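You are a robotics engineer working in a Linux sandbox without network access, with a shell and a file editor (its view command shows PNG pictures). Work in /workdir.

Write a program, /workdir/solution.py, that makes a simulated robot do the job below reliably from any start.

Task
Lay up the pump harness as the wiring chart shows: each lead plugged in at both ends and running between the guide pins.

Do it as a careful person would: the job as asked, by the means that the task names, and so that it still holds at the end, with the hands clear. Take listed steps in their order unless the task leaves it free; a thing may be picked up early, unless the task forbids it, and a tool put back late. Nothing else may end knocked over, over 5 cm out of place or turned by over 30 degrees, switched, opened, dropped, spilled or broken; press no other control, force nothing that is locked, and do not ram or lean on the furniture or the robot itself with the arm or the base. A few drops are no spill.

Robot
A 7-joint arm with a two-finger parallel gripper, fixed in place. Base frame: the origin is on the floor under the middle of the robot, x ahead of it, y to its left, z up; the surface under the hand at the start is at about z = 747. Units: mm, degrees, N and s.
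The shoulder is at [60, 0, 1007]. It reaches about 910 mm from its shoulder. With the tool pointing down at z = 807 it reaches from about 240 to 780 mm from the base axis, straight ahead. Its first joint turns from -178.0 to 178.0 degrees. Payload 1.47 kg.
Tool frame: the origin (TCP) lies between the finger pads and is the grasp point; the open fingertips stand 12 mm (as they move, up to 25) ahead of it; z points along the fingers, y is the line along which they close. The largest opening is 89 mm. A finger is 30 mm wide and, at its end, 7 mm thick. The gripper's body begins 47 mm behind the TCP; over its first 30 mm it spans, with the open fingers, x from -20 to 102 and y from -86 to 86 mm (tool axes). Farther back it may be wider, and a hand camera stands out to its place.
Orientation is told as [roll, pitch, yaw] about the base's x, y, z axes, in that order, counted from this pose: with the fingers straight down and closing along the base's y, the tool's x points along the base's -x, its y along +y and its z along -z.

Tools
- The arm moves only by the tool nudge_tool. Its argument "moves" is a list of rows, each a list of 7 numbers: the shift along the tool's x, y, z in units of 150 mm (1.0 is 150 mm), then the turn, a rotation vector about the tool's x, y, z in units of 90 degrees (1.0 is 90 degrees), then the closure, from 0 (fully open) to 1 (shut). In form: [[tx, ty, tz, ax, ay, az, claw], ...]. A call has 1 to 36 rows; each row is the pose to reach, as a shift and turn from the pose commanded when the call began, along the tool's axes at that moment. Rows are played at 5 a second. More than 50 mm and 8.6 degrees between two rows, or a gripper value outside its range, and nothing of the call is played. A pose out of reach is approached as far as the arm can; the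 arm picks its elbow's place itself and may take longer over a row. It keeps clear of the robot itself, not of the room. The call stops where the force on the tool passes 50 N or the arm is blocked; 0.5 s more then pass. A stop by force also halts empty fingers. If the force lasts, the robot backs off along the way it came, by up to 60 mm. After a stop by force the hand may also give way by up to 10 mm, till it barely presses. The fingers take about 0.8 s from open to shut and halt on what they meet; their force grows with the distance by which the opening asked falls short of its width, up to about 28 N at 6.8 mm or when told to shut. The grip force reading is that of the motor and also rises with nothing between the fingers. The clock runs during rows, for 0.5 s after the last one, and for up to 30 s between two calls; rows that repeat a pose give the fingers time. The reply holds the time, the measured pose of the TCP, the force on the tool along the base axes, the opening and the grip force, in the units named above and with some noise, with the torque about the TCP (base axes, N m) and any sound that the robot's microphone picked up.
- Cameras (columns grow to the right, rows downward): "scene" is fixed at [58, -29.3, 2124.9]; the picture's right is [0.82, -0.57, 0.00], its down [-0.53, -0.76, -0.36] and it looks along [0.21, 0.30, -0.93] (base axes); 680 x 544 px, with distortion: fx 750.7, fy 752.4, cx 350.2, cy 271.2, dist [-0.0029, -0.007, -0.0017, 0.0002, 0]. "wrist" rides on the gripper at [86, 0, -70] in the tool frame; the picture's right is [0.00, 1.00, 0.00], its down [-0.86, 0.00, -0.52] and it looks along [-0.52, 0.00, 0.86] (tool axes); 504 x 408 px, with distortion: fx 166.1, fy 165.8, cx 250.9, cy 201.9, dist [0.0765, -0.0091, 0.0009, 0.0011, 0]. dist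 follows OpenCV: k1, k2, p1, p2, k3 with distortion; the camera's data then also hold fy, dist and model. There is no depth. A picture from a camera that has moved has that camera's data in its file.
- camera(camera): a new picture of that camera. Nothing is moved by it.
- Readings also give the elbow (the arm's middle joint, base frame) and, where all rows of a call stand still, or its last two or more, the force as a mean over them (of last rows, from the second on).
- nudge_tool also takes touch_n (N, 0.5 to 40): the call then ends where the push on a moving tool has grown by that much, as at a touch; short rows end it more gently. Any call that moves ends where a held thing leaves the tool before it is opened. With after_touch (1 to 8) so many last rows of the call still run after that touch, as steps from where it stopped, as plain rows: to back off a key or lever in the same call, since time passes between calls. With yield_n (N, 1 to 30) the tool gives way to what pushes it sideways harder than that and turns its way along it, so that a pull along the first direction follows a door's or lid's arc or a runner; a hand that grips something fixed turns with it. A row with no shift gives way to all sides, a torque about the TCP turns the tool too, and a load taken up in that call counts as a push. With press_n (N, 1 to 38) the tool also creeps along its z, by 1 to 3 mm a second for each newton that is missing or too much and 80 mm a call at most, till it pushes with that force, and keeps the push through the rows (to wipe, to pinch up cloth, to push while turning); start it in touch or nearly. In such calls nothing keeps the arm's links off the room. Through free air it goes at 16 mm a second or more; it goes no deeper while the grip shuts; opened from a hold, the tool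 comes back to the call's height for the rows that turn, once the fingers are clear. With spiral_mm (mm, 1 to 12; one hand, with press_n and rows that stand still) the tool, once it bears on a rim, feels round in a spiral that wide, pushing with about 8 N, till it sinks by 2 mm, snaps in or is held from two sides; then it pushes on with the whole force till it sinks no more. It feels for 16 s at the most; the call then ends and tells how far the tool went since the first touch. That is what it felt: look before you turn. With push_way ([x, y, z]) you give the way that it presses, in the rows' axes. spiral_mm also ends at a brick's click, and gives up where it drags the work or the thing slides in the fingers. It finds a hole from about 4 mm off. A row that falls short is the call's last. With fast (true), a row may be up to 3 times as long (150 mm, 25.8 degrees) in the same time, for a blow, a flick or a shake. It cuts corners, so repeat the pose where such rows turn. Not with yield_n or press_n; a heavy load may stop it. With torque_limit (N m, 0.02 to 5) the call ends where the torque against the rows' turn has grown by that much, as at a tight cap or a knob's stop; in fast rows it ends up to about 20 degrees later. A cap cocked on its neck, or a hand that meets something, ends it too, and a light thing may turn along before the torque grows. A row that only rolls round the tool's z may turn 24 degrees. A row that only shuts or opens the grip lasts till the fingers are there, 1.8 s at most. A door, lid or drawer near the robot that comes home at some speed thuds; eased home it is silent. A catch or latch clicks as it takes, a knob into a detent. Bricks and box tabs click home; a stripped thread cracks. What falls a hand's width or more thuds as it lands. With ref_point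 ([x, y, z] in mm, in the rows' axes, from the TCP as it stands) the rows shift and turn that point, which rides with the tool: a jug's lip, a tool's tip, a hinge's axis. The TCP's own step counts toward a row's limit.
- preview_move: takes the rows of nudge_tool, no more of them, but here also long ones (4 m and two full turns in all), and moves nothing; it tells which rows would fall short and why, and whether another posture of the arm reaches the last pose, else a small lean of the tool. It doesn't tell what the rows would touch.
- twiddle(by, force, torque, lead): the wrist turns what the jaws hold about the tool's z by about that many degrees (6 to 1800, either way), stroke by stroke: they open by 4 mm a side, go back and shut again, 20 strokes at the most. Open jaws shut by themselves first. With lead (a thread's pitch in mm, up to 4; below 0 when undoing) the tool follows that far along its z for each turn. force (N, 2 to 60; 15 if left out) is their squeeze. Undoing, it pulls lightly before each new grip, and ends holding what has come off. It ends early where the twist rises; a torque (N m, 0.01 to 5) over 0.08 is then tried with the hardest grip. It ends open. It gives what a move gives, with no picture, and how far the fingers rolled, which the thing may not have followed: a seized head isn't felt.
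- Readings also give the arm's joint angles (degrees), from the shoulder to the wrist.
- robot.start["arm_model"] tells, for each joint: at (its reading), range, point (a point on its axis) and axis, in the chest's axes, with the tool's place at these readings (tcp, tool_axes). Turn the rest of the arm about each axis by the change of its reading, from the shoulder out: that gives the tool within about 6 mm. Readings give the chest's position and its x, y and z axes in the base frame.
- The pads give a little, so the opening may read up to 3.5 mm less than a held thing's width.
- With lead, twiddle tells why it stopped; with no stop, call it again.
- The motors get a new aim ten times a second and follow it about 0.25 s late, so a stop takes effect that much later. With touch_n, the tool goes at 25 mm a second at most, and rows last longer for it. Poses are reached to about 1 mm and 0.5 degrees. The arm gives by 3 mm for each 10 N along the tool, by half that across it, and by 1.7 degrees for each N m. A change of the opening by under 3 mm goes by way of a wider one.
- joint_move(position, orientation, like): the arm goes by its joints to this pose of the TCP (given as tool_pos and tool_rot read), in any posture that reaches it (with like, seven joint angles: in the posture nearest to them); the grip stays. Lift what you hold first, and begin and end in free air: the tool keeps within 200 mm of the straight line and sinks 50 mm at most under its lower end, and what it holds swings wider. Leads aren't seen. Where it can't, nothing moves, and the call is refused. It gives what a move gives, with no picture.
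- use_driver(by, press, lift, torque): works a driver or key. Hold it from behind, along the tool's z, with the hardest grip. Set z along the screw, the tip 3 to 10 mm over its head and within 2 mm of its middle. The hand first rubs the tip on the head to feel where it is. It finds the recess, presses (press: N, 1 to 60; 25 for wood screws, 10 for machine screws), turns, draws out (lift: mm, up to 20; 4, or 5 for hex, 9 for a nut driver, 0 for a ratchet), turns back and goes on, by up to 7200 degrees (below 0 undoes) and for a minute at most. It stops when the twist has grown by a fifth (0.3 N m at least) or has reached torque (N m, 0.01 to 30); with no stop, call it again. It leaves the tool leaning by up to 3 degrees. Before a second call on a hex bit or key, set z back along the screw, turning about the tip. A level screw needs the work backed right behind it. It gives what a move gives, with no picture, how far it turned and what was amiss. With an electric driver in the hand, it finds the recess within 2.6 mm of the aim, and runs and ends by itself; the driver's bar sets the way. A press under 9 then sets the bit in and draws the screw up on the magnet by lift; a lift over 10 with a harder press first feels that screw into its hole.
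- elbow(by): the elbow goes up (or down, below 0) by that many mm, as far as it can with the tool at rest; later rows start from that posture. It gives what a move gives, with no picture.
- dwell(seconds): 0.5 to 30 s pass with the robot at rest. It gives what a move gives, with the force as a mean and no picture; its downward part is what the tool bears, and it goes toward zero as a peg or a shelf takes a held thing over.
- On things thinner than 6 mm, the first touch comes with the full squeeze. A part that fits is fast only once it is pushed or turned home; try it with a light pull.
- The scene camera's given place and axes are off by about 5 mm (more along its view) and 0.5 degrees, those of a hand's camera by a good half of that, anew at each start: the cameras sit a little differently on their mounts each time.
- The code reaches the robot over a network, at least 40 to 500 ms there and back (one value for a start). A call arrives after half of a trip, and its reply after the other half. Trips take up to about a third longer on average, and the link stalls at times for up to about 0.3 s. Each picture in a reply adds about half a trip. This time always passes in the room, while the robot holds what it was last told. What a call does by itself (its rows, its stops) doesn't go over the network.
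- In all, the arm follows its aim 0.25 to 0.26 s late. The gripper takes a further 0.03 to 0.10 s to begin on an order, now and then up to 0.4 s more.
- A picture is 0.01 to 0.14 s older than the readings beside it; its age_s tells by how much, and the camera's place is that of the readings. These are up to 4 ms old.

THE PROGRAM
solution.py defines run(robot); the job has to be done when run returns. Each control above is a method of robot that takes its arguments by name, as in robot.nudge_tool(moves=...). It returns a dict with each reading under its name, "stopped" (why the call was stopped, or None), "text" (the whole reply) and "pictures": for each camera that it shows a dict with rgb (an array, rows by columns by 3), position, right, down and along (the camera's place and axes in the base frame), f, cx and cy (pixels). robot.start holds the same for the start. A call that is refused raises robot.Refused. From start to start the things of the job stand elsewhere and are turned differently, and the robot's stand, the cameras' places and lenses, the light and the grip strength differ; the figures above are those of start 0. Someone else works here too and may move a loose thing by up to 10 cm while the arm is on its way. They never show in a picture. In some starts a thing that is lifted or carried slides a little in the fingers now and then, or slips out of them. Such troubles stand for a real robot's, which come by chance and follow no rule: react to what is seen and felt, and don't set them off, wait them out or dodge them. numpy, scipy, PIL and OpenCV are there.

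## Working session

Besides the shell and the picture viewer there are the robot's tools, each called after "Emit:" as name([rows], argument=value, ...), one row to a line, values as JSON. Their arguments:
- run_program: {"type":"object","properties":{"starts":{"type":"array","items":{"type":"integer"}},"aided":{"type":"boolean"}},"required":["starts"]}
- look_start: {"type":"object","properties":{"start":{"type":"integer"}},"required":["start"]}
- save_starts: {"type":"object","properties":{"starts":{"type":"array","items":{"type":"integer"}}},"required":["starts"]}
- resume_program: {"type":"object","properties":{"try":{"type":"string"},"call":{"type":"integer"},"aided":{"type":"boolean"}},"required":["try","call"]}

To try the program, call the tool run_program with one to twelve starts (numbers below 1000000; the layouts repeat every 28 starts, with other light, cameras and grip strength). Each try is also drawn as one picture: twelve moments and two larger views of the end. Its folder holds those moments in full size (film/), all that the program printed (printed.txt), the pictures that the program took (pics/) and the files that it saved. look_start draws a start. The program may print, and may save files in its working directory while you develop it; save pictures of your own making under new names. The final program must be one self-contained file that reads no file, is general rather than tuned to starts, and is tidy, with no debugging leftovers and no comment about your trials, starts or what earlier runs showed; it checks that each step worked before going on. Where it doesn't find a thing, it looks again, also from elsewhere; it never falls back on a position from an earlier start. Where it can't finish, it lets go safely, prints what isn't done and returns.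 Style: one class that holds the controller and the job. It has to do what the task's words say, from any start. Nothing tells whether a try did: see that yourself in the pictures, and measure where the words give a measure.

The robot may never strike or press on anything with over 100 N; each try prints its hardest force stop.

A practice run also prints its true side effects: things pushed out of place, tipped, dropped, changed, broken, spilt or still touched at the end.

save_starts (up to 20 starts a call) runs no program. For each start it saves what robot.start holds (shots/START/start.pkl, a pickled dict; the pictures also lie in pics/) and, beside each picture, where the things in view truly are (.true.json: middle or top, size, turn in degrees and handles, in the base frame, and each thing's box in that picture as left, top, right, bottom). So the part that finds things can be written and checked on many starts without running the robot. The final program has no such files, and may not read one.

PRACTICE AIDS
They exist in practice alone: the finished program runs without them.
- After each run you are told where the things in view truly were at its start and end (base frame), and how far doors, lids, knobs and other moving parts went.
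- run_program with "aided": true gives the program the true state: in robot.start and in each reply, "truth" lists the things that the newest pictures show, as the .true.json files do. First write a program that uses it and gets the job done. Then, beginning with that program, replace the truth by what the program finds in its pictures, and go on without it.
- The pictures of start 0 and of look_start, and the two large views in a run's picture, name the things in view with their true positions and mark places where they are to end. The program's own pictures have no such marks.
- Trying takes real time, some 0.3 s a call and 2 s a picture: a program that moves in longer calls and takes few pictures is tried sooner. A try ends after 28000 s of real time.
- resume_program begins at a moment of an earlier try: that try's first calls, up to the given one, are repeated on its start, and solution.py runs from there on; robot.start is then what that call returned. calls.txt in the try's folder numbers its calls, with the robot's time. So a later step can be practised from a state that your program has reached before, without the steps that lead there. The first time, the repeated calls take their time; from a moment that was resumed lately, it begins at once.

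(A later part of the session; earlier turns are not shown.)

```bash
cd /workdir; ls; wc -l src/*.py; cat src/p5_job.py
```

```text
__pycache__
bd.sh
cs.py
data
dv.py
e1.py
e2.py
e3.py
e4.py
e5.py
e6.py
e7.py
ed.py
endv.py
ev.sh
kin.py
lg.sh
lib0.py
lib1.py
log.txt
m1.py
mk.sh
mock.py
ms.py
pics
pp.py
pr.sh
pv.sh
rs.py
runs
sh.py
shots
solution.py
src
src_v1
src_v2
src_v3
src_v4
src_v5
src_v6
start0
t1.py
t10.py
t11.py
t12.py
t13.py
t14.py
t15.py
t16.py
t17.py
t18.py
t19.py
t2.py
t20.py
t21.py
t22.py
t23.py
t24.py
t25.py
t26.py
t27.py
t28.py
t29.py
t3.py
t4.py
t5.py
t6.py
t7.py
t8.py
t9.py
tile.py
unit.py
v
vw.py
x1.py
xa.py
xl.py
xl2.py
zoom.py
   80 src/dev.py
  164 src/p1_base.py
  103 src/p2_board.py
  136 src/p3_plug.py
  141 src/p4_cable.py
  749 src/p5_job.py
 1373 total
# ---------------------------------------------------------------- hand poses

# The fingertips' place; the heading of the camera's side; the fingers' swing toward that side, and to the left.
Pose = namedtuple("Pose", "tip heading tilt roll", defaults=[0.0])

SHOULDER = np.array([60.0, 0.0, 1007.0])
WRIST = 272.0              # from the wrist's centre to the fingertips
FOLDED, STRETCHED = 215.0, 634.0           # the comfortable spans of upper arm and forearm
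LEAN = 5.0                 # a plug is held at least this far off square, to keep the wrist off the table later
JAWS = 26.0                # the opening with which the hand travels and looks
CRUISE_W = 150.0
BACK_OFF = 25.0            # a plug comes down this far outside its socket
BESIDE = 19.5              # the fingers pass this far from the guide pins as they lay a cable in
HANG_W = 410.0             # a lead held by one plug at this height hangs clear of the table


def hand_axes(pose):
    return turn("z", pose.heading) @ turn("x", pose.roll) @ turn("y", -pose.tilt) @ np.diag([1.0, -1.0, -1.0])


def shifted(pose, shift):
    return pose._replace(tip=pose.tip + shift)


def at_height(pose, z):
    return pose._replace(tip=np.r_[pose.tip[:2], z])


def plug_grip(centre, heading, pitch, depth, lean=LEAN):
    """The hand pose that holds a plug whose cable leaves it with this heading and pitch, reaching `depth` past its axis."""
    return Pose(centre + 5.5 * along(heading, pitch) - depth * along(heading, pitch + 90), heading, pitch - lean)


def wrist_of(pose):
    return pose.tip - WRIST * hand_axes(pose)[:, 2] - SHOULDER


def stretch(pose):
    """How far upper arm and forearm together have to span for this pose."""
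    wrist, fingers = wrist_of(pose), hand_axes(pose)[:, 2]
    axial = wrist @ fingers
    return np.hypot(axial, np.linalg.norm(wrist - axial * fingers) - 76)


def within_reach(pose, folded=0.0):
    """Whether the wrist lies comfortably between the arm's `folded` and stretched lengths."""
    return np.hypot(*wrist_of(pose)[:2]) > 175 and folded < stretch(pose) < STRETCHED


def reachable(pose):
    """The pose, moved toward or away from the robot as far as it takes to reach it with ease."""
    outward = unit(wrist_of(pose) * [1, 1, 0])
    poses = (shifted(pose, sign * size * outward) for size in range(0, 300, 10) for sign in (1, -1))
    return next((moved for moved in poses if within_reach(moved, FOLDED)), pose)


def backed(pose, distance):
    return shifted(pose, -distance * hand_axes(pose)[:, 2])


def off_chart(board, pose):
    """Whether the gripper's body keeps clear of the chart that leans behind the board."""
    corners = to_board(board, pose.tip + grid([-20, 102], [-90, 90], [-72]).reshape(-1, 3) @ hand_axes(pose).T)
    return (corners[:, 0] < 207 + .35 * corners[:, 2]).all()


def leant(board, pose, tilts=(0,), placed=lambda pose: pose, folded=0.0):
    """The pose, `placed`, with the hand leant as little as it takes to reach it and to keep off the chart."""
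    leans = sorted(grid(tilts, np.arange(-30, 31, 2.0)).reshape(-1, 2), key=np.linalg.norm)
    poses = [placed(pose._replace(tilt=pose.tilt + tilt, roll=roll)) for tilt, roll in leans]
    return (next((pose for pose in poses if off_chart(board, pose) and within_reach(pose, folded)), None)
            or next(filter(within_reach, poses), poses[0]))


def eyeing(board, plug, aside):
    """A hand pose, clear of the leads, from which the camera shows a plug closely and `aside` of the fingers."""
    beyond = max(abs(to_board(board, plug.centre + aside * along(plug.heading + 90))[:2]) - [120, 170])
    height = max(plug.centre[2] + 80, board.origin[2] + (125 if beyond < 0 else 85 if beyond < 90 else 0))

    def backed_off(pose):
        axes = hand_axes(pose)
        tip = pose.tip - axes @ [20, aside, 0]
        return pose._replace(tip=tip + axes[:, 2] * (height - tip[2]) / axes[2, 2])

    return reachable(leant(board, Pose(plug.centre, plug.heading, 0.0), np.arange(-24, 25, 4.0), backed_off, FOLDED))


def clearance(board, pose, plugged, margin):
    """How far the fingers, 18 mm apart and grown by `margin`, stay above the ground, the pins and these sockets' plugs."""
    x, y = grid(np.linspace(-15 - margin, 15 + margin, 13), np.linspace(-56, 56, 57)).reshape(-1, 2).T
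    z = -np.interp(abs(y) - margin, [16, 17, 20, 21, 26, 40, 55], [0, 10, 14, 40, 49, 61, 66])
    flanks = grid([-15 - margin, 15 + margin], np.linspace(-16 - margin, 16 + margin, 17), -np.arange(0, 66, 3)).reshape(-1, 3)
    points = to_board(board, pose.tip + np.vstack([np.c_[x, y, z], flanks]) @ hand_axes(pose).T)
    tall = (abs(points[:, 0]) < 19) & (abs(points[:, 1]) < 4)
    for name in plugged:
        tall |= np.hypot(*(points - SOCKETS[name])[:, :2].T) < 7
    return (points[:, 2] - np.where(tall, PIN_TOP_W, ground(points))).min()


def unwound(heading, place):
    """The heading within half a turn of straight outward, where the wrist's last joint has room."""
    outward = heading_of(place - SHOULDER)
    return outward + wrap(heading - outward)


def plain_posture(model, pose):
    """The joint angles with which the arm reaches a pose with its elbow straight up."""
    goal = hand_axes(pose)

    def miss(joints):
        tcp, axes = np.array(model["tcp"], float), np.transpose(model["tool_axes"])
        for point, axis, angle in list(zip(model["point"], model["axis"], joints - model["at"]))[::-1]:
            spin = Rotation.from_rotvec(angle * unit(axis), degrees=True).as_matrix()
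            tcp, axes = point + spin @ (tcp - point), spin @ axes
        return np.r_[tcp + SHOULDER * UP + FINGERTIP * axes[:, 2] - pose.tip, 200 * (axes - goal).ravel(), 10 * joints[2]]

    bearing = heading_of(wrist_of(pose))
    limits = np.transpose(model["range"])
    guess = np.clip([bearing, 10, 0, 110, 0, 60, bearing - unwound(pose.heading, pose.tip)], limits[0] + 1, limits[1] - 1)
    return optimize.least_squares(miss, guess, bounds=limits, max_nfev=40).x


def way_between(start, end, stride):
    """Steps (tcp, axes) from one pose to another, bowed where the wrist would pass too near the shoulder or too far."""
    radii = [np.hypot(*wrist_of(pose)[:2]) for pose in (start, end)]
    longest = max(STRETCHED, stretch(start), stretch(end))
    steps, effort = [], [0.0]
    for share in np.linspace(0, 1, 241):
        pose = Pose(*(a + share * (b - a) for a, b in zip(start, end)))
        outward = wrist_of(pose) * [1, 1, 0]
        least = min(230, radii[0] + share * (radii[1] - radii[0]))
        bow = max(least - np.linalg.norm(outward), 0) - max(stretch(pose) - longest, 0)
        axes = hand_axes(pose)
        tcp = pose.tip + bow * unit(outward) - FINGERTIP * axes[:, 2]
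        if steps:
            angle = np.linalg.norm(np.subtract(end[1:], start[1:])) / 240
            effort.append(effort[-1] + max(np.linalg.norm(tcp - steps[-1][0]) / stride, angle / 6))
        steps.append((tcp, axes))
    marks = np.linspace(0, effort[-1], int(effort[-1]) + 2)[1:-1]
    return [steps[k] for k in np.searchsorted(effort, marks)] + steps[-1:]


# ---------------------------------------------------------------- the job

class HarnessJob:
    """Controls the arm and lays up the harness.  A step that fails its check raises RuntimeError."""

    def __init__(self, robot):
        self.robot = robot
        self.claw = 0.0
        self.board = None
        self.fix = np.zeros(6)          # the measured error of the hand camera's mounting
        self.home = set()               # sockets into which a plug has snapped
        self.laid = set()               # leads last seen to run between the pins
        self.side = {}                  # the side of the board (+1 or -1 in v) where each lead was seen
        self.depth = 0.0                # how far the fingertips reach past the axis of the held plug
        self.lean = LEAN                # how far off square the held plug is
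        self.heard = set()              # "snap" as a plug goes home, "pop" as one is pulled out
        self.missed = []                # places where a cable could not be gripped
        self.surveys = 0
        self.reply = robot.start
        self.note(robot.start, adopt=True)

    # ------------------------------------------------------------ moving

    def note(self, reply, adopt):
        """Keep a reply; with `adopt`, further rows count from the measured pose."""
        if reply is not self.reply:
            self.heard |= {sound for sound in ("snap", "pop") if re.search(rf"heard:.*\b{sound}\b", reply["text"])}
        self.reply = reply
        if adopt:
            self.tcp = np.array(reply["tool_pos"], float)
            self.axes = turn("xyz", reply["tool_rot"]) @ TOOL_DOWN

    def pose(self):
        tip = self.tcp + FINGERTIP * self.axes[:, 2]
        heading, roll = unwound(heading_of(self.axes[:, 1]) + 90, tip), -pitch_of(self.axes[:, 1])
        ahead, _, up = self.axes[:, 2] @ turn("z", heading) @ turn("x", roll)
        return Pose(tip, heading, heading_of([-up, ahead]), roll)

    def play(self, steps, **options):
        """Run through (tcp, axes) steps; returns why the arm stopped, or None."""
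        for first in range(0, len(steps), 36):
            part = steps[first:first + 36]
            rows = [[*(self.axes.T @ (tcp - self.tcp) / 150).tolist(),
                     *(Rotation.from_matrix(self.axes.T @ axes).as_rotvec(degrees=True) / 90).tolist(), self.claw]
                    for tcp, axes in part]
            try:
                reply = self.robot.nudge_tool(moves=rows, **options)
            except self.robot.Refused as refusal:
                return str(refusal)
            self.tcp, self.axes = part[-1]
            astray = np.linalg.norm(self.tcp - reply["tool_pos"]) > 6
            short = "out of reach" in reply["text"]
            self.note(reply, adopt=bool(reply["stopped"]) or "press_n" in options or astray or short)
            if reply["stopped"] or (short and astray):
                return reply["stopped"] or "out of reach"
        return None

    def steps_through(self, poses, stride):
        steps, last = [], self.pose()
        for pose in poses:
            pose = pose._replace(heading=unwound(pose.heading, pose.tip))
            steps += way_between(last, pose, stride)
            last = pose
        return steps

    def jump(self, pose):
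        """Go to a pose by the joints, ending with the elbow up; returns whether the arm could."""
        axes = hand_axes(pose)
        try:
            reply = self.robot.joint_move(
                position=(pose.tip - FINGERTIP * axes[:, 2]).tolist(),
                orientation=Rotation.from_matrix(axes @ TOOL_DOWN).as_euler("xyz", degrees=True).tolist(),
                like=plain_posture(self.robot.start["arm_model"], pose).tolist())
        except self.robot.Refused:
            return False
        self.note(reply, adopt=True)
        if reply["stopped"]:
            raise RuntimeError(f"the arm was stopped ({reply['stopped']})")
        return True

    def move(self, *poses, stride=36.0):
        """Go through these poses in free air; high up, an elbow that has drifted sideways is set right on the way."""
        steps = self.steps_through(poses, stride)
        steps += steps[-1:]
        size = -(-len(steps) // (1 + len(steps) // 15))
        for first in range(0, len(steps), size):
            swivel, bend = self.reply["joint angles"][2:4]
            if abs(swivel) > 30 and bend < 162 and self.pose().tip[2] > SOCKET_Z + CRUISE_W - 30:
                self.jump(self.pose())
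            stopped = self.play(steps[first:first + size])
            if stopped:
                raise RuntimeError(f"the arm was stopped ({stopped})")

    def feel(self, *poses, limit=5.0, stride=5.0):
        """Go through these poses slowly, ending at a touch; returns how far short of the last one it ended."""
        self.note(self.reply, adopt=True)
        self.play(self.steps_through(poses, stride), touch_n=limit)
        return float(np.linalg.norm(self.pose().tip - poses[-1].tip))

    def travel(self, pose, stride=36.0):
        """Go to a pose by way of a height that clears the board and its leads; the hand hangs down to turn far."""
        now = self.pose()
        height = max(self.board.origin[2] + CRUISE_W, min(now.tip[2], pose.tip[2]))
        steepest = 30 if abs(wrap(pose.heading - now.heading)) > 100 else 90
        vias = [at_height(end, height)._replace(tilt=min(end.tilt, steepest)) for end in (now, pose) if end.tip[2] < height - 1]
        self.move(*map(reachable, vias), pose, stride=stride)

    def face(self, bearing, heading):
        """Bring the hand to rest high over the table, in this direction from the robot."""
        pose = Pose(SHOULDER * [1, 1, 0] + 330 * along(bearing) + 1085 * UP, heading, 0.0)
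        if not self.jump(pose):
            self.play(self.steps_through([pose], 30))

    def grip(self, opening):
        """Set the fingers; returns the opening that they reach."""
        claw = float(1 - opening / 89)
        if claw != self.claw:
            self.claw = claw
            self.play([(self.tcp, self.axes)] * 2)
        return self.reply["opening"]

    def on_board(self, u, v, w, heading, tilt=0.0):
        return Pose(to_base(self.board, [u, v, w]), self.board.yaw + heading, tilt)

    def rise(self, height):
        self.move(reachable(shifted(self.pose(), height * UP)), stride=16)

    def put_down(self):
        """Lower what the fingers hold, let go and rise."""
        now = self.pose()
        over_board = (abs(to_board(self.board, now.tip)[:2]) < [135, 195]).all()
        self.feel(at_height(now, self.board.origin[2] + (PIN_TOP_W + 10 if over_board else TABLE_W + 5)), limit=4)
        self.grip(18)
        self.rise(70)
        self.grip(JAWS)

    def withdraw(self):
        """Set down what is held, draw the fingers out backward and come to rest clear of everything."""
        self.note(self.reply, adopt=True)
        if self.holds_plug() and self.pose().tip[2] > self.board.origin[2] + PIN_TOP_W + 20:
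            with suppress(RuntimeError):
                self.put_down()
        self.grip(max(self.reply["opening"], 18))
        now = self.pose()
        if now.tip[2] < self.board.origin[2] + CRUISE_W - 5:
            back = shifted(now, -35 * self.axes[:, 2])
< truncated lines 376-563 >
...t, heading):
        """Set the held plug down on a spot, its cable leaving with this heading."""
        pose = leant(self.board, plug_grip(spot + 25 * UP, heading, 0, self.depth, self.lean))
        self.travel(shifted(pose, 130 * UP + 70 * along(heading)), stride=24)
        self.feel(pose, limit=4, stride=10)
        self.put_down()

    def push_home(self, name, spiral):
        """From beside the socket, set the held plug on its hole and press it in."""
        hover = self.socket_pose(name, 14.5)
        if self.feel(self.socket_pose(name, 16.5, BACK_OFF), self.socket_pose(name, 16.5)) > 4:
            return
        self.feel(hover)
        self.play([(self.tcp, self.axes)] * 3, press_n=20, spiral_mm=spiral, push_way=(-self.axes[2]).tolist())
        if "snap" in self.heard:        # a fresh grip lets a plug that went in askew stand straight for the last push
            self.grip(16)
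            self.grip(0)
        if self.holds_plug() and self.pose().tip[2] < hover.tip[2] - 8:
            self.feel(shifted(self.pose(), -7 * UP), limit=20, stride=1)

    def leave_socket(self, name):
        self.grip(20)
        self.move(self.socket_pose(name, 9, 40), stride=15)
        self.grip(JAWS)

    def press_in(self, name):
        """Grip whatever plug stands in this socket and press it fully home; notes whether there is one."""
        self.depth, self.lean = 7.0, LEAN
        self.travel(self.socket_pose(name, 9, 40))
        self.grip(22)
        self.feel(self.socket_pose(name, 6))
        self.grip(0)
        self.home.discard(name)
        if self.reply["opening"] > 10.3 and self.feel(self.socket_pose(name, -14), limit=22, stride=1) > 5:
            self.home.add(name)
        self.leave_socket(name)

    def plug_in(self, name):
        """Insert the held plug from above its socket; returns whether it snapped home."""
        self.move(self.socket_pose(name, 75, BACK_OFF), self.socket_pose(name, 50, BACK_OFF), stride=28)
        for spiral in (5, 9):
            if not self.holds_plug():
                raise RuntimeError("the plug slipped from the fingers")
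            self.heard.discard("snap")
            self.push_home(name, spiral)
            if "snap" in self.heard:
                self.home.add(name)
                self.leave_socket(name)
                return True
            self.debug_snap()
            if not self.holds_plug():
                self.leave_socket(name)
                self.press_in(name)
                return name in self.home
            self.move(shifted(self.pose(), 20 * UP), self.socket_pose(name, 40, BACK_OFF), stride=8)
        return False

    def take_cable(self, path, places, cables, price):
        """Grip a cable at the best of these places on its course: (index, 180 if the hand faces back along it, else 0)."""
        choices = []
        for awkward, k, heading, pitch, depth in holds_on(path, places, cables):
            place = path[k, :3]
            outward = heading_of(to_base(self.board, place) - SHOULDER) - self.board.yaw
            slope = np.clip(pitch, -25, 25) * ramp(place[2] - ground(place), 4, 16)
            for turned, square in ((0, slope), (180, -slope)):
                backward = max(abs(wrap(heading + turned - outward)) - 100, 0)
                for tilt in (square, 0.0) if backward < (45 if place[0] > 100 else 20) else ():
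                    pose = leant(self.board, self.on_board(*place, heading + turned, tilt), np.arange(-20, 31, 10.0),
                                 lambda pose: backed(pose, -depth))
                    blocked = max(-clearance(self.board, pose, self.home, 4), 0)
                    doubts = (sum(np.linalg.norm(place - old) < 15 for old in self.missed)
                              + (stretch(backed(pose, 30)) > STRETCHED + 5) + 3 * (not off_chart(self.board, pose)))
                    cost = awkward + 3 * blocked + 8 * doubts + (abs(pose.tilt - square) + abs(pose.roll)) / 6 + backward / 15
                    choices.append((cost + price(k, heading), k, turned, pose))
        if not choices:
            raise RuntimeError("no stretch of the cable shows well enough to grip")
        cost, k, turned, pose = min(choices, key=lambda choice: choice[0])
        self.debug_log("GRASP", 2 * len(path), 2 * k, path[k].round(1), "h", round(pose.heading - self.board.yaw), "t", round(pose.tilt), "r", pose.roll, "cost", round(cost, 1))
        self.missed.append(path[k, :3])
        self.travel(reachable(backed(pose, max(40, 1.15 * (PIN_TOP_W + 20 - to_board(self.board, pose.tip)[2])))))
        self.grip(18)
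        self.feel(backed(pose, 20), pose)
        if not 1 < self.grip(0) < 5.5:
            raise RuntimeError("the fingers did not close on the cable alone")
        self.missed.pop()
        return k, turned

    def tease_out(self, colour, plugs, spot, heading, reach):
        """Move a plug that cannot be gripped toward a clear spot, by its cable, taken about `reach` from it."""
        anchors = [SOCKETS[name] + UP * BOOT_TOP_W for name in WIRING[colour] if name in self.home]
        ends = [to_board(self.board, plug.centre + 23 * along(plug.heading, plug.pitch)) for plug in plugs[:1]] + anchors
        if not ends:
            raise RuntimeError("the lead was not found")
        middle = np.mean(ends, axis=0)[1] if plugs else -.6 * anchors[0][1]
        found = carve(self.survey(middle), self.board, middle)
        path = trace(*found[colour], *ends)
        if path is None:
            raise RuntimeError("the cable could not be followed")
        path, hidden = (path, 0) if plugs else (path[::-1], max(LEAD_LENGTH - 2 * len(path), 0))
        others = [cells[support > .8][::3] for other, (cells, support) in found.items() if other != colour]
        self.debug_log("TEASE", reach, hidden)
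        k, turned = self.take_cable(path, range(11, 110, 2), others, lambda k, _: abs(hidden + 2 * k - reach) / 8)
        tail = hidden + 2 * k

        def slack(pose):
            """The pose, drawn in toward the plug that is home as far as the cable asks."""
            for anchor in anchors:
                offset = pose.tip - to_base(self.board, anchor)
                pose = shifted(pose, -offset * max(1 - max(LEAD_LENGTH - tail - 45, 80) / np.linalg.norm(offset), 0))
            return reachable(pose)

        lifted = shifted(self.pose(), (tail + 70) * UP)._replace(roll=0.0)
        hanging = at_height(Pose(spot, heading + turned, 0.0), lifted.tip[2])
        toward = unit((to_base(self.board, anchors[0] if anchors else [0, 0, 0]) - spot) * [1, 1, 0])
        trailing = at_height(shifted(hanging, (tail + 23) * toward), self.board.origin[2] + PIN_TOP_W + 15)
        self.feel(*map(slack, (lifted, hanging, trailing)), limit=4, stride=10)
        self.put_down()

    def bring(self, colour, plug, mate, views):
        """Take a plug and carry it to above its socket; returns that socket and the lead's other one.

        The first plug goes to the far row, which draws the lead across the board."""
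        v, mate_v = to_board(self.board, [plug.centre, mate.centre])[:, 1]
        across = abs(mate_v - v) > 200 and v * np.sign(mate_v - v) < 175
        empty = self.empty_sockets(colour)
        if len(empty) == 2:
            self.side[colour] = 1 if (mate_v - v if across else v) > 0 else -1
        name = empty[-1 if self.side.get(colour, 1) > 0 else 0]
        other = WIRING[colour].replace(name, "")
        self.take(plug)
        if len(empty) == 2 and not across:
            self.drape(name, mate.centre, self.free_spot(views, colour, other, name, 420)[0])
        else:
            self.lift_over(name, other)
        return name, other

    def empty_sockets(self, colour):
        return [name for name in WIRING[colour] if name not in self.home]

    def connect(self, colour):
        """Plug in whichever ends of the lead are loose."""
        tried, reaches, laid_out = [], cycle((30, 110, 60, 170)), 0
        for _ in range(10):
            empty = self.empty_sockets(colour)
            if not empty or laid_out > 2:
                return
            try:
                plugs, views = self.seek_plugs(colour, len(empty))
                fresh = [plug for plug in plugs if all(np.linalg.norm(plug.centre - old.centre) > 12 for old in tried)]
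                if not fresh:
                    name = empty[0 if self.side.get(colour, 1) > 0 else -1]
                    spot = self.free_spot(views, colour, name, WIRING[colour].replace(name, ""))
                    stuck, tried = [old for old in tried if old.fit > .5][-1:], []
                    self.tease_out(colour, stuck if plugs else [], *spot, next(reaches))
                    continue
                plug = min(fresh, key=lambda plug: 8 * crowding(views, colour, plug.centre, plug.heading)
                           + np.linalg.norm(plug.centre - self.board.origin) / 300)
                mate = next((other for other in plugs if other is not plug), plug)
                plug = self.measure_plug(colour, plug)
                tried.append(plug)
                if plug.fit < .5:
                    continue
                name, other = self.bring(colour, plug, mate, views)
                tried = []

                # A lead that lay curled is laid out straight first, so that no twist is plugged in with it.
                way = to_base(self.board, SOCKETS[other]) - plug.centre
                curled = other in self.home and (abs(wrap(plug.heading - heading_of(way))) > 75 or np.linalg.norm(way) < 200)
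                if (curled and not laid_out) or (not self.plug_in(name) and self.holds_plug()):
                    self.debug_log("LAYOUT", curled)
                    laid_out += 1
                    self.lay_out(*self.free_spot(views, colour, name, other))
            except RuntimeError as error:
                print(f"{colour}: {error}")
                self.debug_snap()
                self.withdraw()

    # ------------------------------------------------------------ laying in

    def courses(self):
        """Check that the plugs are still home; trace every lead that has both in, from its numbered socket on."""
        views = self.survey()
        popped = "pop" in self.heard
        self.heard.discard("pop")
        for colour, names in WIRING.items():
            for name in sorted(self.home & set(names)):
                centres = to_base(self.board, SOCKETS[name] + np.outer(SEATED_W + np.arange(-2, 9, 2), UP))
                fit = plug_fit(views, colour, centres, np.tile(UP, (len(centres), 1))).max()
                if popped or fit < .12:
                    self.debug_log("PRESS", name, popped, fit)
                    self.press_in(name)
        found = carve(views, self.board, 0)
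        paths = {colour: trace(*found[colour], *(SOCKETS[name] + UP * BOOT_TOP_W for name in names))
                 for colour, names in WIRING.items() if self.home >= set(names)}
        self.debug_paths(paths)
        return paths

    def lay_in(self, colour, paths, bias):
        """Take the cable beside the point that is to lie in the guide, `bias` past its middle, and lower it between the pins."""
        path = paths[colour]
        first, second = (np.linalg.norm(SOCKETS[name]) for name in WIRING[colour])
        middle = len(path) + (first - second) / 2 + bias
        others = [course[:, :3] for other, course in paths.items() if other != colour and course is not None]
        self.debug_log("LAY", colour, round(middle))
        k, turned = self.take_cable(path, range(int(middle / 2) - 30, int(middle / 2) + 31, 2), others,
                                    lambda k, heading: abs(abs(2 * k - middle) - BESIDE) / 5 + abs(wrap(heading + 90)) / 60)
        v, heading = np.copysign(BESIDE, middle - 2 * k), turned - 90
        now = self.pose()
        lifted = at_height(now, max(self.board.origin[2] + PIN_TOP_W + 15, now.tip[2] + 8))
        self.feel(reachable(lifted), self.on_board(0, v, PIN_TOP_W + 50, heading), limit=4, stride=10)

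        # The cable is let go under the bend of the pin toward which it springs, and with room to settle there.
        if self.feel(*(self.on_board(0, v, w, heading) for w in (PIN_TOP_W + 15, -13)), limit=4) < 22:
            under = self.on_board(np.copysign(8, path[int(middle / 2), 0]), v, 0, heading)
            self.feel(at_height(under, self.pose().tip[2]), limit=4)
        self.grip(44)
        self.debug_snap()
        self.move(shifted(self.pose(), np.copysign(3, v) * along(self.board.yaw + 90)))
        self.rise(70)
        self.grip(JAWS)

    def route(self, rounds, height):
        """Lay in leads until all that are plugged in are seen to pass between the pins below this height."""
        tries = Counter()
        for remaining in range(rounds, -1, -1):
            try:
                paths = self.courses()
                self.laid = {colour for colour, path in paths.items() if in_guide(path, PIN_TOP_W - 5)}
                astray = [colour for colour, path in paths.items() if path is not None and not in_guide(path, height)]
                if not astray or not remaining:
                    return
                colour = min(astray, key=lambda colour: tries[colour])
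                tries[colour] += 1
                self.lay_in(colour, paths, (0, 18, -18)[(tries[colour] - 1) % 3])
            except RuntimeError as error:
                print(error)
                self.withdraw()

    # ------------------------------------------------------------ the whole job

    def lay_up(self):
        """Plug in and lay one lead after another, going over what is left up to three times."""
        for _ in range(3):
            waiting = [colour for colour in WIRING if self.empty_sockets(colour)]
            while waiting:
                begun = [colour for colour in waiting if self.home & set(WIRING[colour])]
                colour = (begun or waiting)[0] if begun or len(waiting) == 1 else self.choose_lead(waiting)
                waiting.remove(colour)
                self.debug_log("LEAD", colour)
                self.connect(colour)
                self.route(4, NECK_W + 4)
            self.route(6, NECK_W - 2)
            if len(self.laid) == len(WIRING):
                return

    def run(self):
        try:
            self.find_board()
            self.debug_log(self.board, self.fix.round(2))
            self.lay_up()
        except RuntimeError as error:
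            print(error)
        if self.board:
            self.withdraw()
        for colour in WIRING:
            if self.empty_sockets(colour):
                print(f"not done: the {colour} lead is not plugged into {' and '.join(self.empty_sockets(colour))}")
            elif colour not in self.laid:
                print(f"not done: the {colour} lead was not seen between the guide pins")
        print(f"{len(self.laid)} of {len(WIRING)} leads are plugged in and run between the guide pins")


def run(robot):
    HarnessJob(robot).run()
```

```bash
cd /workdir; cat src/p1_base.py; cat bd.sh; cat src/dev.py; cat xa.py; cat rs.py
```

```text
"""Lay up the pump harness: plug in five leads and lay each between the guide pins.

Lengths are in mm, angles in degrees.  Board coordinates have their origin at the
guide, level with the tops of the sockets: u runs toward sockets 1 and A, v toward
the numbered strip, w upward.
"""
import re
from collections import Counter, namedtuple
from contextlib import suppress
from functools import partial
from itertools import cycle
from types import SimpleNamespace

import cv2
import numpy as np
from scipy import ndimage, optimize, sparse
from scipy.sparse.csgraph import dijkstra
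from scipy.spatial import cKDTree
from scipy.spatial.transform import Rotation

# The wiring chart: colour of the lead, and its two sockets.
WIRING = {"red": "1D", "blue": "2A", "yellow": "3E", "green": "4B", "black": "5C"}

SOCKETS = {name: np.array([76.0 - 38 * i, v, 0.0])
           for names, v in (("12345", 135), ("ABCDE", -135)) for i, name in enumerate(names)}
SOCKET_Z = 773.0           # first guess at the height of the sockets; it is measured later
TABLE_W, BOARD_W, PLATE_W, NECK_W, PIN_TOP_W = -33.5, -21.5, -17.5, 23.5, 35.5
SEATED_W, BOOT_TOP_W = 12.0, 35.0          # the middle and the top of a plug that is fully home
LEAD_LENGTH = 450.0
PINS = np.array([(u, 0.0, w) for u in (-13, 13) for w in np.arange(PLATE_W, PIN_TOP_W + 3, 2)])
HUES = {"red": -1, "orange": -42, "yellow": -84, "green": -150, "blue": 125}

UP = np.array([0.0, 0.0, 1.0])
CAMERA = np.array([86.0, 0.0, -70.0])      # the hand camera, in the tool frame
TOOL_DOWN = np.diag([-1.0, 1.0, -1.0])     # the tool's axes at roll, pitch and yaw of zero
FINGERTIP = 25.0                           # how far the nearly shut fingertips lead the TCP


# ---------------------------------------------------------------- geometry

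def unit(vector):
    return np.asarray(vector, float) / np.linalg.norm(vector)


def wrap(angle):
    return (angle + 180) % 360 - 180


def ramp(value, low, high):
    """0 at `low`, 1 at `high`, linear in between."""
    return np.clip((value - low) / (high - low), 0, 1)


def along(heading, pitch=0.0):
    """Unit vector with this heading, rising by `pitch`."""
    h, p = np.radians(heading), np.radians(pitch)
    return np.stack(np.broadcast_arrays(np.cos(h) * np.cos(p), np.sin(h) * np.cos(p), np.sin(p)), -1)


def heading_of(vector):
    return float(np.degrees(np.arctan2(vector[1], vector[0])))


def pitch_of(vector):
    return float(np.degrees(np.arctan2(vector[2], np.hypot(vector[0], vector[1]))))


def turn(axis, angle):
    return Rotation.from_euler(axis, angle, degrees=True).as_matrix()


def to_base(board, points):
    return np.asarray(points, float) @ turn("z", board.yaw).T + board.origin


def to_board(board, points):
    return (np.asarray(points, float) - board.origin) @ turn("z", board.yaw)


def ground(points):
    """The height of what is built or lies under these board points: table, board or socket row."""
    u, v = abs(points[..., 0]), abs(points[..., 1])
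    return np.where((u < 96) & (v > 108) & (v < 155), 0.0, np.where((u < 116) & (v < 176), BOARD_W, TABLE_W))


def grid(*axes):
    return np.stack(np.meshgrid(*axes, indexing="ij"), -1)


# ---------------------------------------------------------------- pictures

def make_view(picture, opening=None):
    """A picture with its camera and colour maps; `opening` masks the fingers in a hand picture."""
    left, _, right = np.linalg.svd(np.array([picture["right"], picture["down"], picture["along"]], float))
    view = SimpleNamespace(origin=np.array(picture["position"], float), axes=left @ right,
                           focal=np.array([picture["f"], picture.get("fy", picture["f"])], float),
                           centre=np.array([picture["cx"], picture["cy"]], float),
                           dist=np.array(picture.get("dist", np.zeros(5)), float))
    rgb = np.asarray(picture["rgb"], np.float32)
    view.clear = np.ones(rgb.shape[:2], np.float32)
    if opening is not None:
        edge = np.array([(.11, .05), (.17, .18), (.21, .38), (.29, .48), (.55, .66), (.82, .74), (9, .78), (9, 9)])
        edge[:, 0] += opening * np.array([.0047, .0048, .0054, .0066, .008, .009, 0, 0])
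        outline = np.vstack([edge, edge[::-1] * [-1, 1]]) * view.focal + view.centre
        cv2.fillPoly(view.clear, [np.round(outline).astype(np.int32)], 0)

    logs = np.log(rgb + 8)
    maps = np.dstack([logs[..., 0] - logs[..., 1], logs[..., 2] - logs[..., 1], logs.mean(-1)])
    usable = maps[view.clear > 0]
    maps -= np.median(usable[usable[:, 2] >= np.median(usable[:, 2])], axis=0)
    view.tint, view.light = maps[..., :2].copy(), maps[..., 2].copy()
    view.pale = np.exp(view.light - view.tint.sum(-1) / 3 + np.minimum(view.tint.min(-1), 0))
    view.strength = np.hypot(maps[..., 0], maps[..., 1])
    hue = np.degrees(np.arctan2(maps[..., 1], maps[..., 0]))
    view.colour = {name: ramp(view.strength, .18, .5) * ramp(abs(wrap(hue - centre)), width + 14, width) * view.clear
                   for (name, centre), width in zip(HUES.items(), (16, 12, 16, 24, 24))}
    around = cv2.morphologyEx(cv2.GaussianBlur(view.light, (0, 0), 1), cv2.MORPH_CLOSE, np.ones((31, 31), np.uint8))
    darkness = -np.maximum(view.light, view.light - around)
    neutral = ramp(view.strength, .42, .26) * view.clear
    view.dark = ramp(darkness, .45, 1.0) * view.clear
    view.colour["black"] = view.dark * neutral

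    # A black plug's glossy faces are no darker than its shadow, but the shadow keeps the table's warm tint.
    coolness = np.clip(128 + 200 * cv2.GaussianBlur(maps[..., 1] - maps[..., 0], (0, 0), .7), 0, 255).astype(np.uint8)
    coolness = np.clip((coolness - cv2.medianBlur(coolness, 51).astype(np.float32)) / 200, -.05, .18)
    view.plastic = {**view.colour, "black": ramp(darkness + 6 * coolness, .9, 1.5) * ramp(darkness, .2, .4) * neutral}
    return view


def corrected(view, fix):
    """The view with its camera turned (fix[:3]) and shifted (fix[3:]) in its own axes."""
    axes = Rotation.from_rotvec(fix[:3], degrees=True).as_matrix() @ view.axes
    return SimpleNamespace(**{**vars(view), "axes": axes, "origin": view.origin + fix[3:] @ view.axes})


def project(view, points):
    """Pixels of base-frame points; far outside the picture for points that it cannot show."""
    local = (np.asarray(points, float) - view.origin) @ view.axes.T
    depth = np.maximum(local[..., 2], 1e-3)
    x, y = local[..., 0] / depth, local[..., 1] / depth
    r = x * x + y * y
    k1, k2, p1, p2, k3 = view.dist
    gain = 1 + r * (k1 + r * (k2 + r * k3))
    flat = np.stack([x * gain + 2 * p1 * x * y + p2 * (r + 2 * x * x),
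                     y * gain + 2 * p2 * x * y + p1 * (r + 2 * y * y)], -1)
    return np.where((r < 4.5)[..., None], flat * view.focal + view.centre, -1000.0)


def on_plane(view, pixels, z):
    """The points at height z that these pixels show."""
    matrix = np.array([[view.focal[0], 0, view.centre[0]], [0, view.focal[1], view.centre[1]], [0, 0, 1]])
    flat = cv2.undistortPoints(np.asarray(pixels, float).reshape(-1, 1, 2), matrix, view.dist).reshape(-1, 2)
    rays = np.c_[flat, np.ones(len(flat))] @ view.axes
    return view.origin + rays * ((z - view.origin[2]) / np.minimum(rays[:, 2], -1e-3))[:, None]


def sample(image, pixels, outside=0.0):
    """Interpolated values of a one-channel map at pixels of any shape."""
    flat = pixels.reshape(-1, 2).astype(np.float32)
    padded = np.vstack([flat, np.zeros((-len(flat) % 1024, 2), np.float32)]).reshape(-1, 1024, 2)
    values = cv2.remap(np.asarray(image, np.float32), padded, None, cv2.INTER_LINEAR, borderValue=outside)
    return values.ravel()[:len(flat)].reshape(pixels.shape[:-1])


#!/bin/bash
cd /workdir
if [ "$1" = final ]; then cat src/p[1-9]*.py | grep -v 'self\.debug_' > solution.py; else cat src/p[1-9]*.py src/dev.py > solution.py; fi
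python3 -m py_compile solution.py


import pickle, time, traceback
np.set_printoptions(suppress=True)
LOG = open('log.txt', 'w', buffering=1)
def log(*a):
    builtins.print(*a, file=LOG)


MAX_CLOCK, MAX_FAULTS, FAULTS, MODE = 2800, 12, [], 'full'
class Abort(Exception): pass


class Spy:
    """Logs every call (development only)."""
    def __init__(self, robot):
        self.r = robot; self.start = robot.start; self.Refused = robot.Refused; self.truth = robot.start.get('truth', []); self.n = self.pic = 0
    def __getattr__(self, name):
        def call(**kw):
            rep = getattr(self.r, name)(**kw); self.n += 1
            if rep.get('clock', 0) > MAX_CLOCK or len(FAULTS) > MAX_FAULTS: raise Abort()
            if name == 'camera':
                self.truth = rep.get('truth', []); self.pic += 1
                log('  . pic', self.pic, kw['camera'])
            else:
                t = [x for x in rep['text'].split('\n') if not x.startswith(('chest', 'joints allow', 'ft_t', 'grip_f', 'stops so', 'joint angles', 'clock', 'tool_rot'))]
                log('  .', self.n, '%.0fs' % rep['clock'], name[:5], len(kw.get('moves', [])), {k: v for k, v in kw.items() if k in ('touch_n', 'press_n')} or '', ';'.join(t).replace('contact_force', 'F').replace('tool_pos', 'P').replace('opening', 'op'), np.round(rep['joint angles']).astype(int).tolist())
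            return rep
        return call


class Dev(HarnessJob):
    def debug_plug(self, colour, *plugs):
        T = [t for t in self.robot.truth if t['name'] == colour + ' harness plug']
        for q in plugs:
            s = 'PLUG %s fit %.2f at %s h %.0f p %.0f' % (colour, q.fit, to_board(self.board, q.centre).round(), q.heading - self.board.yaw, q.pitch)
            if T:
                t = min(T, key=lambda t: np.linalg.norm(q.centre - t['centre'])); e = q.centre - t['centre']
                s += ' ERR along %.1f side %.1f z %.1f head %.0f tilt %s' % (e @ along(q.heading), e @ along(q.heading + 90), e[2], (q.heading - t.get('yaw', 0)) % 180 - 90, t.get('tilt'))
            log(s)
    def measure_plug(self, colour, plug):
        q = HarnessJob.measure_plug(self, colour, plug); self.debug_plug(colour, q); return q
    def debug_measure(self, colour, plug, views):
        n = len(views)
        pickle.dump((self.board, self.fix, colour, plug, n, self.robot.pic, [t for t in self.robot.truth if t['name'] == colour + ' harness plug']), open('meas%03d.pkl' % self.robot.pic, 'wb'))
    def debug_paths(self, paths):
        log('PATHS', ' | '.join('%s:%s' % (c[:3], None if p is None else '%d x%s u%d' % (2 * len(p), crossings(p).round().astype(int).tolist(), 2 * (p[8:-8, 3] < .45).sum())) for c, p in paths.items()))
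        Z = {n: t['centre'][2] for n in SOCKETS for t in self.robot.truth if 'plug' in t['name'] and np.linalg.norm(to_board(self.board, t['centre']) - SOCKETS[n] - 12 * UP) < 9}
        log('SEAT', ' '.join('%s:%.1f' % (n, z - 785) for n, z in Z.items()))
        pickle.dump((self.board, self.fix, paths, self.robot.pic), open('paths%03d.pkl' % self.robot.pic, 'wb'))
    def debug_hang(self):
        if MODE != 'hang': return
        self.robot.camera(camera='scene')
        T = [t for t in self.robot.truth if t['name'] == self.colour + ' harness plug']
        log('HANG tip', to_board(self.board, self.pose().tip).round(), 'h', round(self.pose().heading - self.board.yaw), [(to_board(self.board, t['centre']).round().tolist(), t.get('tilt')) for t in T if t['centre'][2] < self.tcp[2] - 70])
    def connect(self, colour):
        self.colour = colour; HarnessJob.connect(self, colour)
    def lay_up(self):
        if MODE != 'survey': return HarnessJob.lay_up(self)
        self.side['black'] = 1
        plugs, views = self.seek_plugs('black', 2)
        for plug in plugs: self.measure_plug('black', plug)
        raise Abort()
    def debug_log(self, *a):
        log(*a)
    def debug_snap(self, camera='wrist'):
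        self.robot.camera(camera=camera)


import builtins
def print(*a):
    builtins.print(*a); log('!!', *a); FAULTS.append(a)

def run(robot):
    j = Dev(Spy(robot))
    try: j.run()
    except Abort: builtins.print('ABORT')
    except Exception as e:
        log(traceback.format_exc()); print('CRASH', repr(e))

def turn_plug(j, name, a, b, strokes):
    side = np.sign(SOCKETS[name][1])
    centre = to_base(j.board, SOCKETS[name] + UP * (SEATED_W + 3))
    at = lambda swing: plug_grip(centre, j.board.yaw - side * (90 - swing), 90, 7.0, LEAN)
    out = lambda swing: shifted(at(swing), 3 * UP - 40 * along(at(swing).heading))
    j.travel(out(a)); j.grip(20)
    builtins.print('in', j.feel(at(a)))
    for n in range(strokes):
        op = j.grip(0)
        j.feel(at(b), limit=8)
        builtins.print('stroke', op, j.reply['opening'], j.reply['stopped'], j.reply['ft_torque'], j.reply['contact_force'], j.heard)
        j.debug_snap()
        j.grip(18)
        if n < strokes - 1: j.feel(at(a))
    j.move(out(b), stride=15); j.grip(JAWS)

def experiment(j, paths):
    turn_plug(j, 'D', 45, 0, 4)
    paths = j.courses(); show(paths, 'red')
    lay(j, 'red', paths, R=22)
"""rs.py run pic home exp.py : build a solution.py that resumes with the board of that run and runs experiment(j, paths)"""
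import sys, pickle, base64, subprocess
from dv import *
subprocess.run(['./bd.sh'])
run, pic, home, exp = sys.argv[1:5]
board, fix, paths, _ = pickle.load(open('runs/%s/paths%03d.pkl' % (run, int(pic)), 'rb'))
n = int(run.split('start')[1])
import os
model = pickle.load(open('shots/%d/start.pkl' % (n if os.path.exists('shots/%d' % n) else n % 28), 'rb'))['arm_model']
blob = base64.b64encode(pickle.dumps((board.origin.tolist(), board.yaw, fix.tolist(), {c: None if p is None else p.round(2).tolist() for c, p in paths.items()}, model)))
open('solution.py', 'a').write('''

import base64
%s

def run(robot):
    origin, yaw, fix, paths, model = pickle.loads(base64.b64decode(%r))
    spy = Spy(robot); spy.start = dict(robot.start); spy.start.setdefault('arm_model', model)
    j = Dev(spy); j.board = SimpleNamespace(origin=np.array(origin), yaw=yaw); j.fix = np.array(fix); j.home = set(%r); j.claw = 1 - robot.start['opening'] / 89
    try: experiment(j, {c: None if p is None else np.array(p) for c, p in paths.items()})
    except Abort: builtins.print('ABORT')
    except Exception as e:
        log(traceback.format_exc()); print('CRASH', repr(e))
''' % (open(exp).read(), blob, home))
subprocess.run(['python3', '-m', 'py_compile', 'solution.py'])
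```

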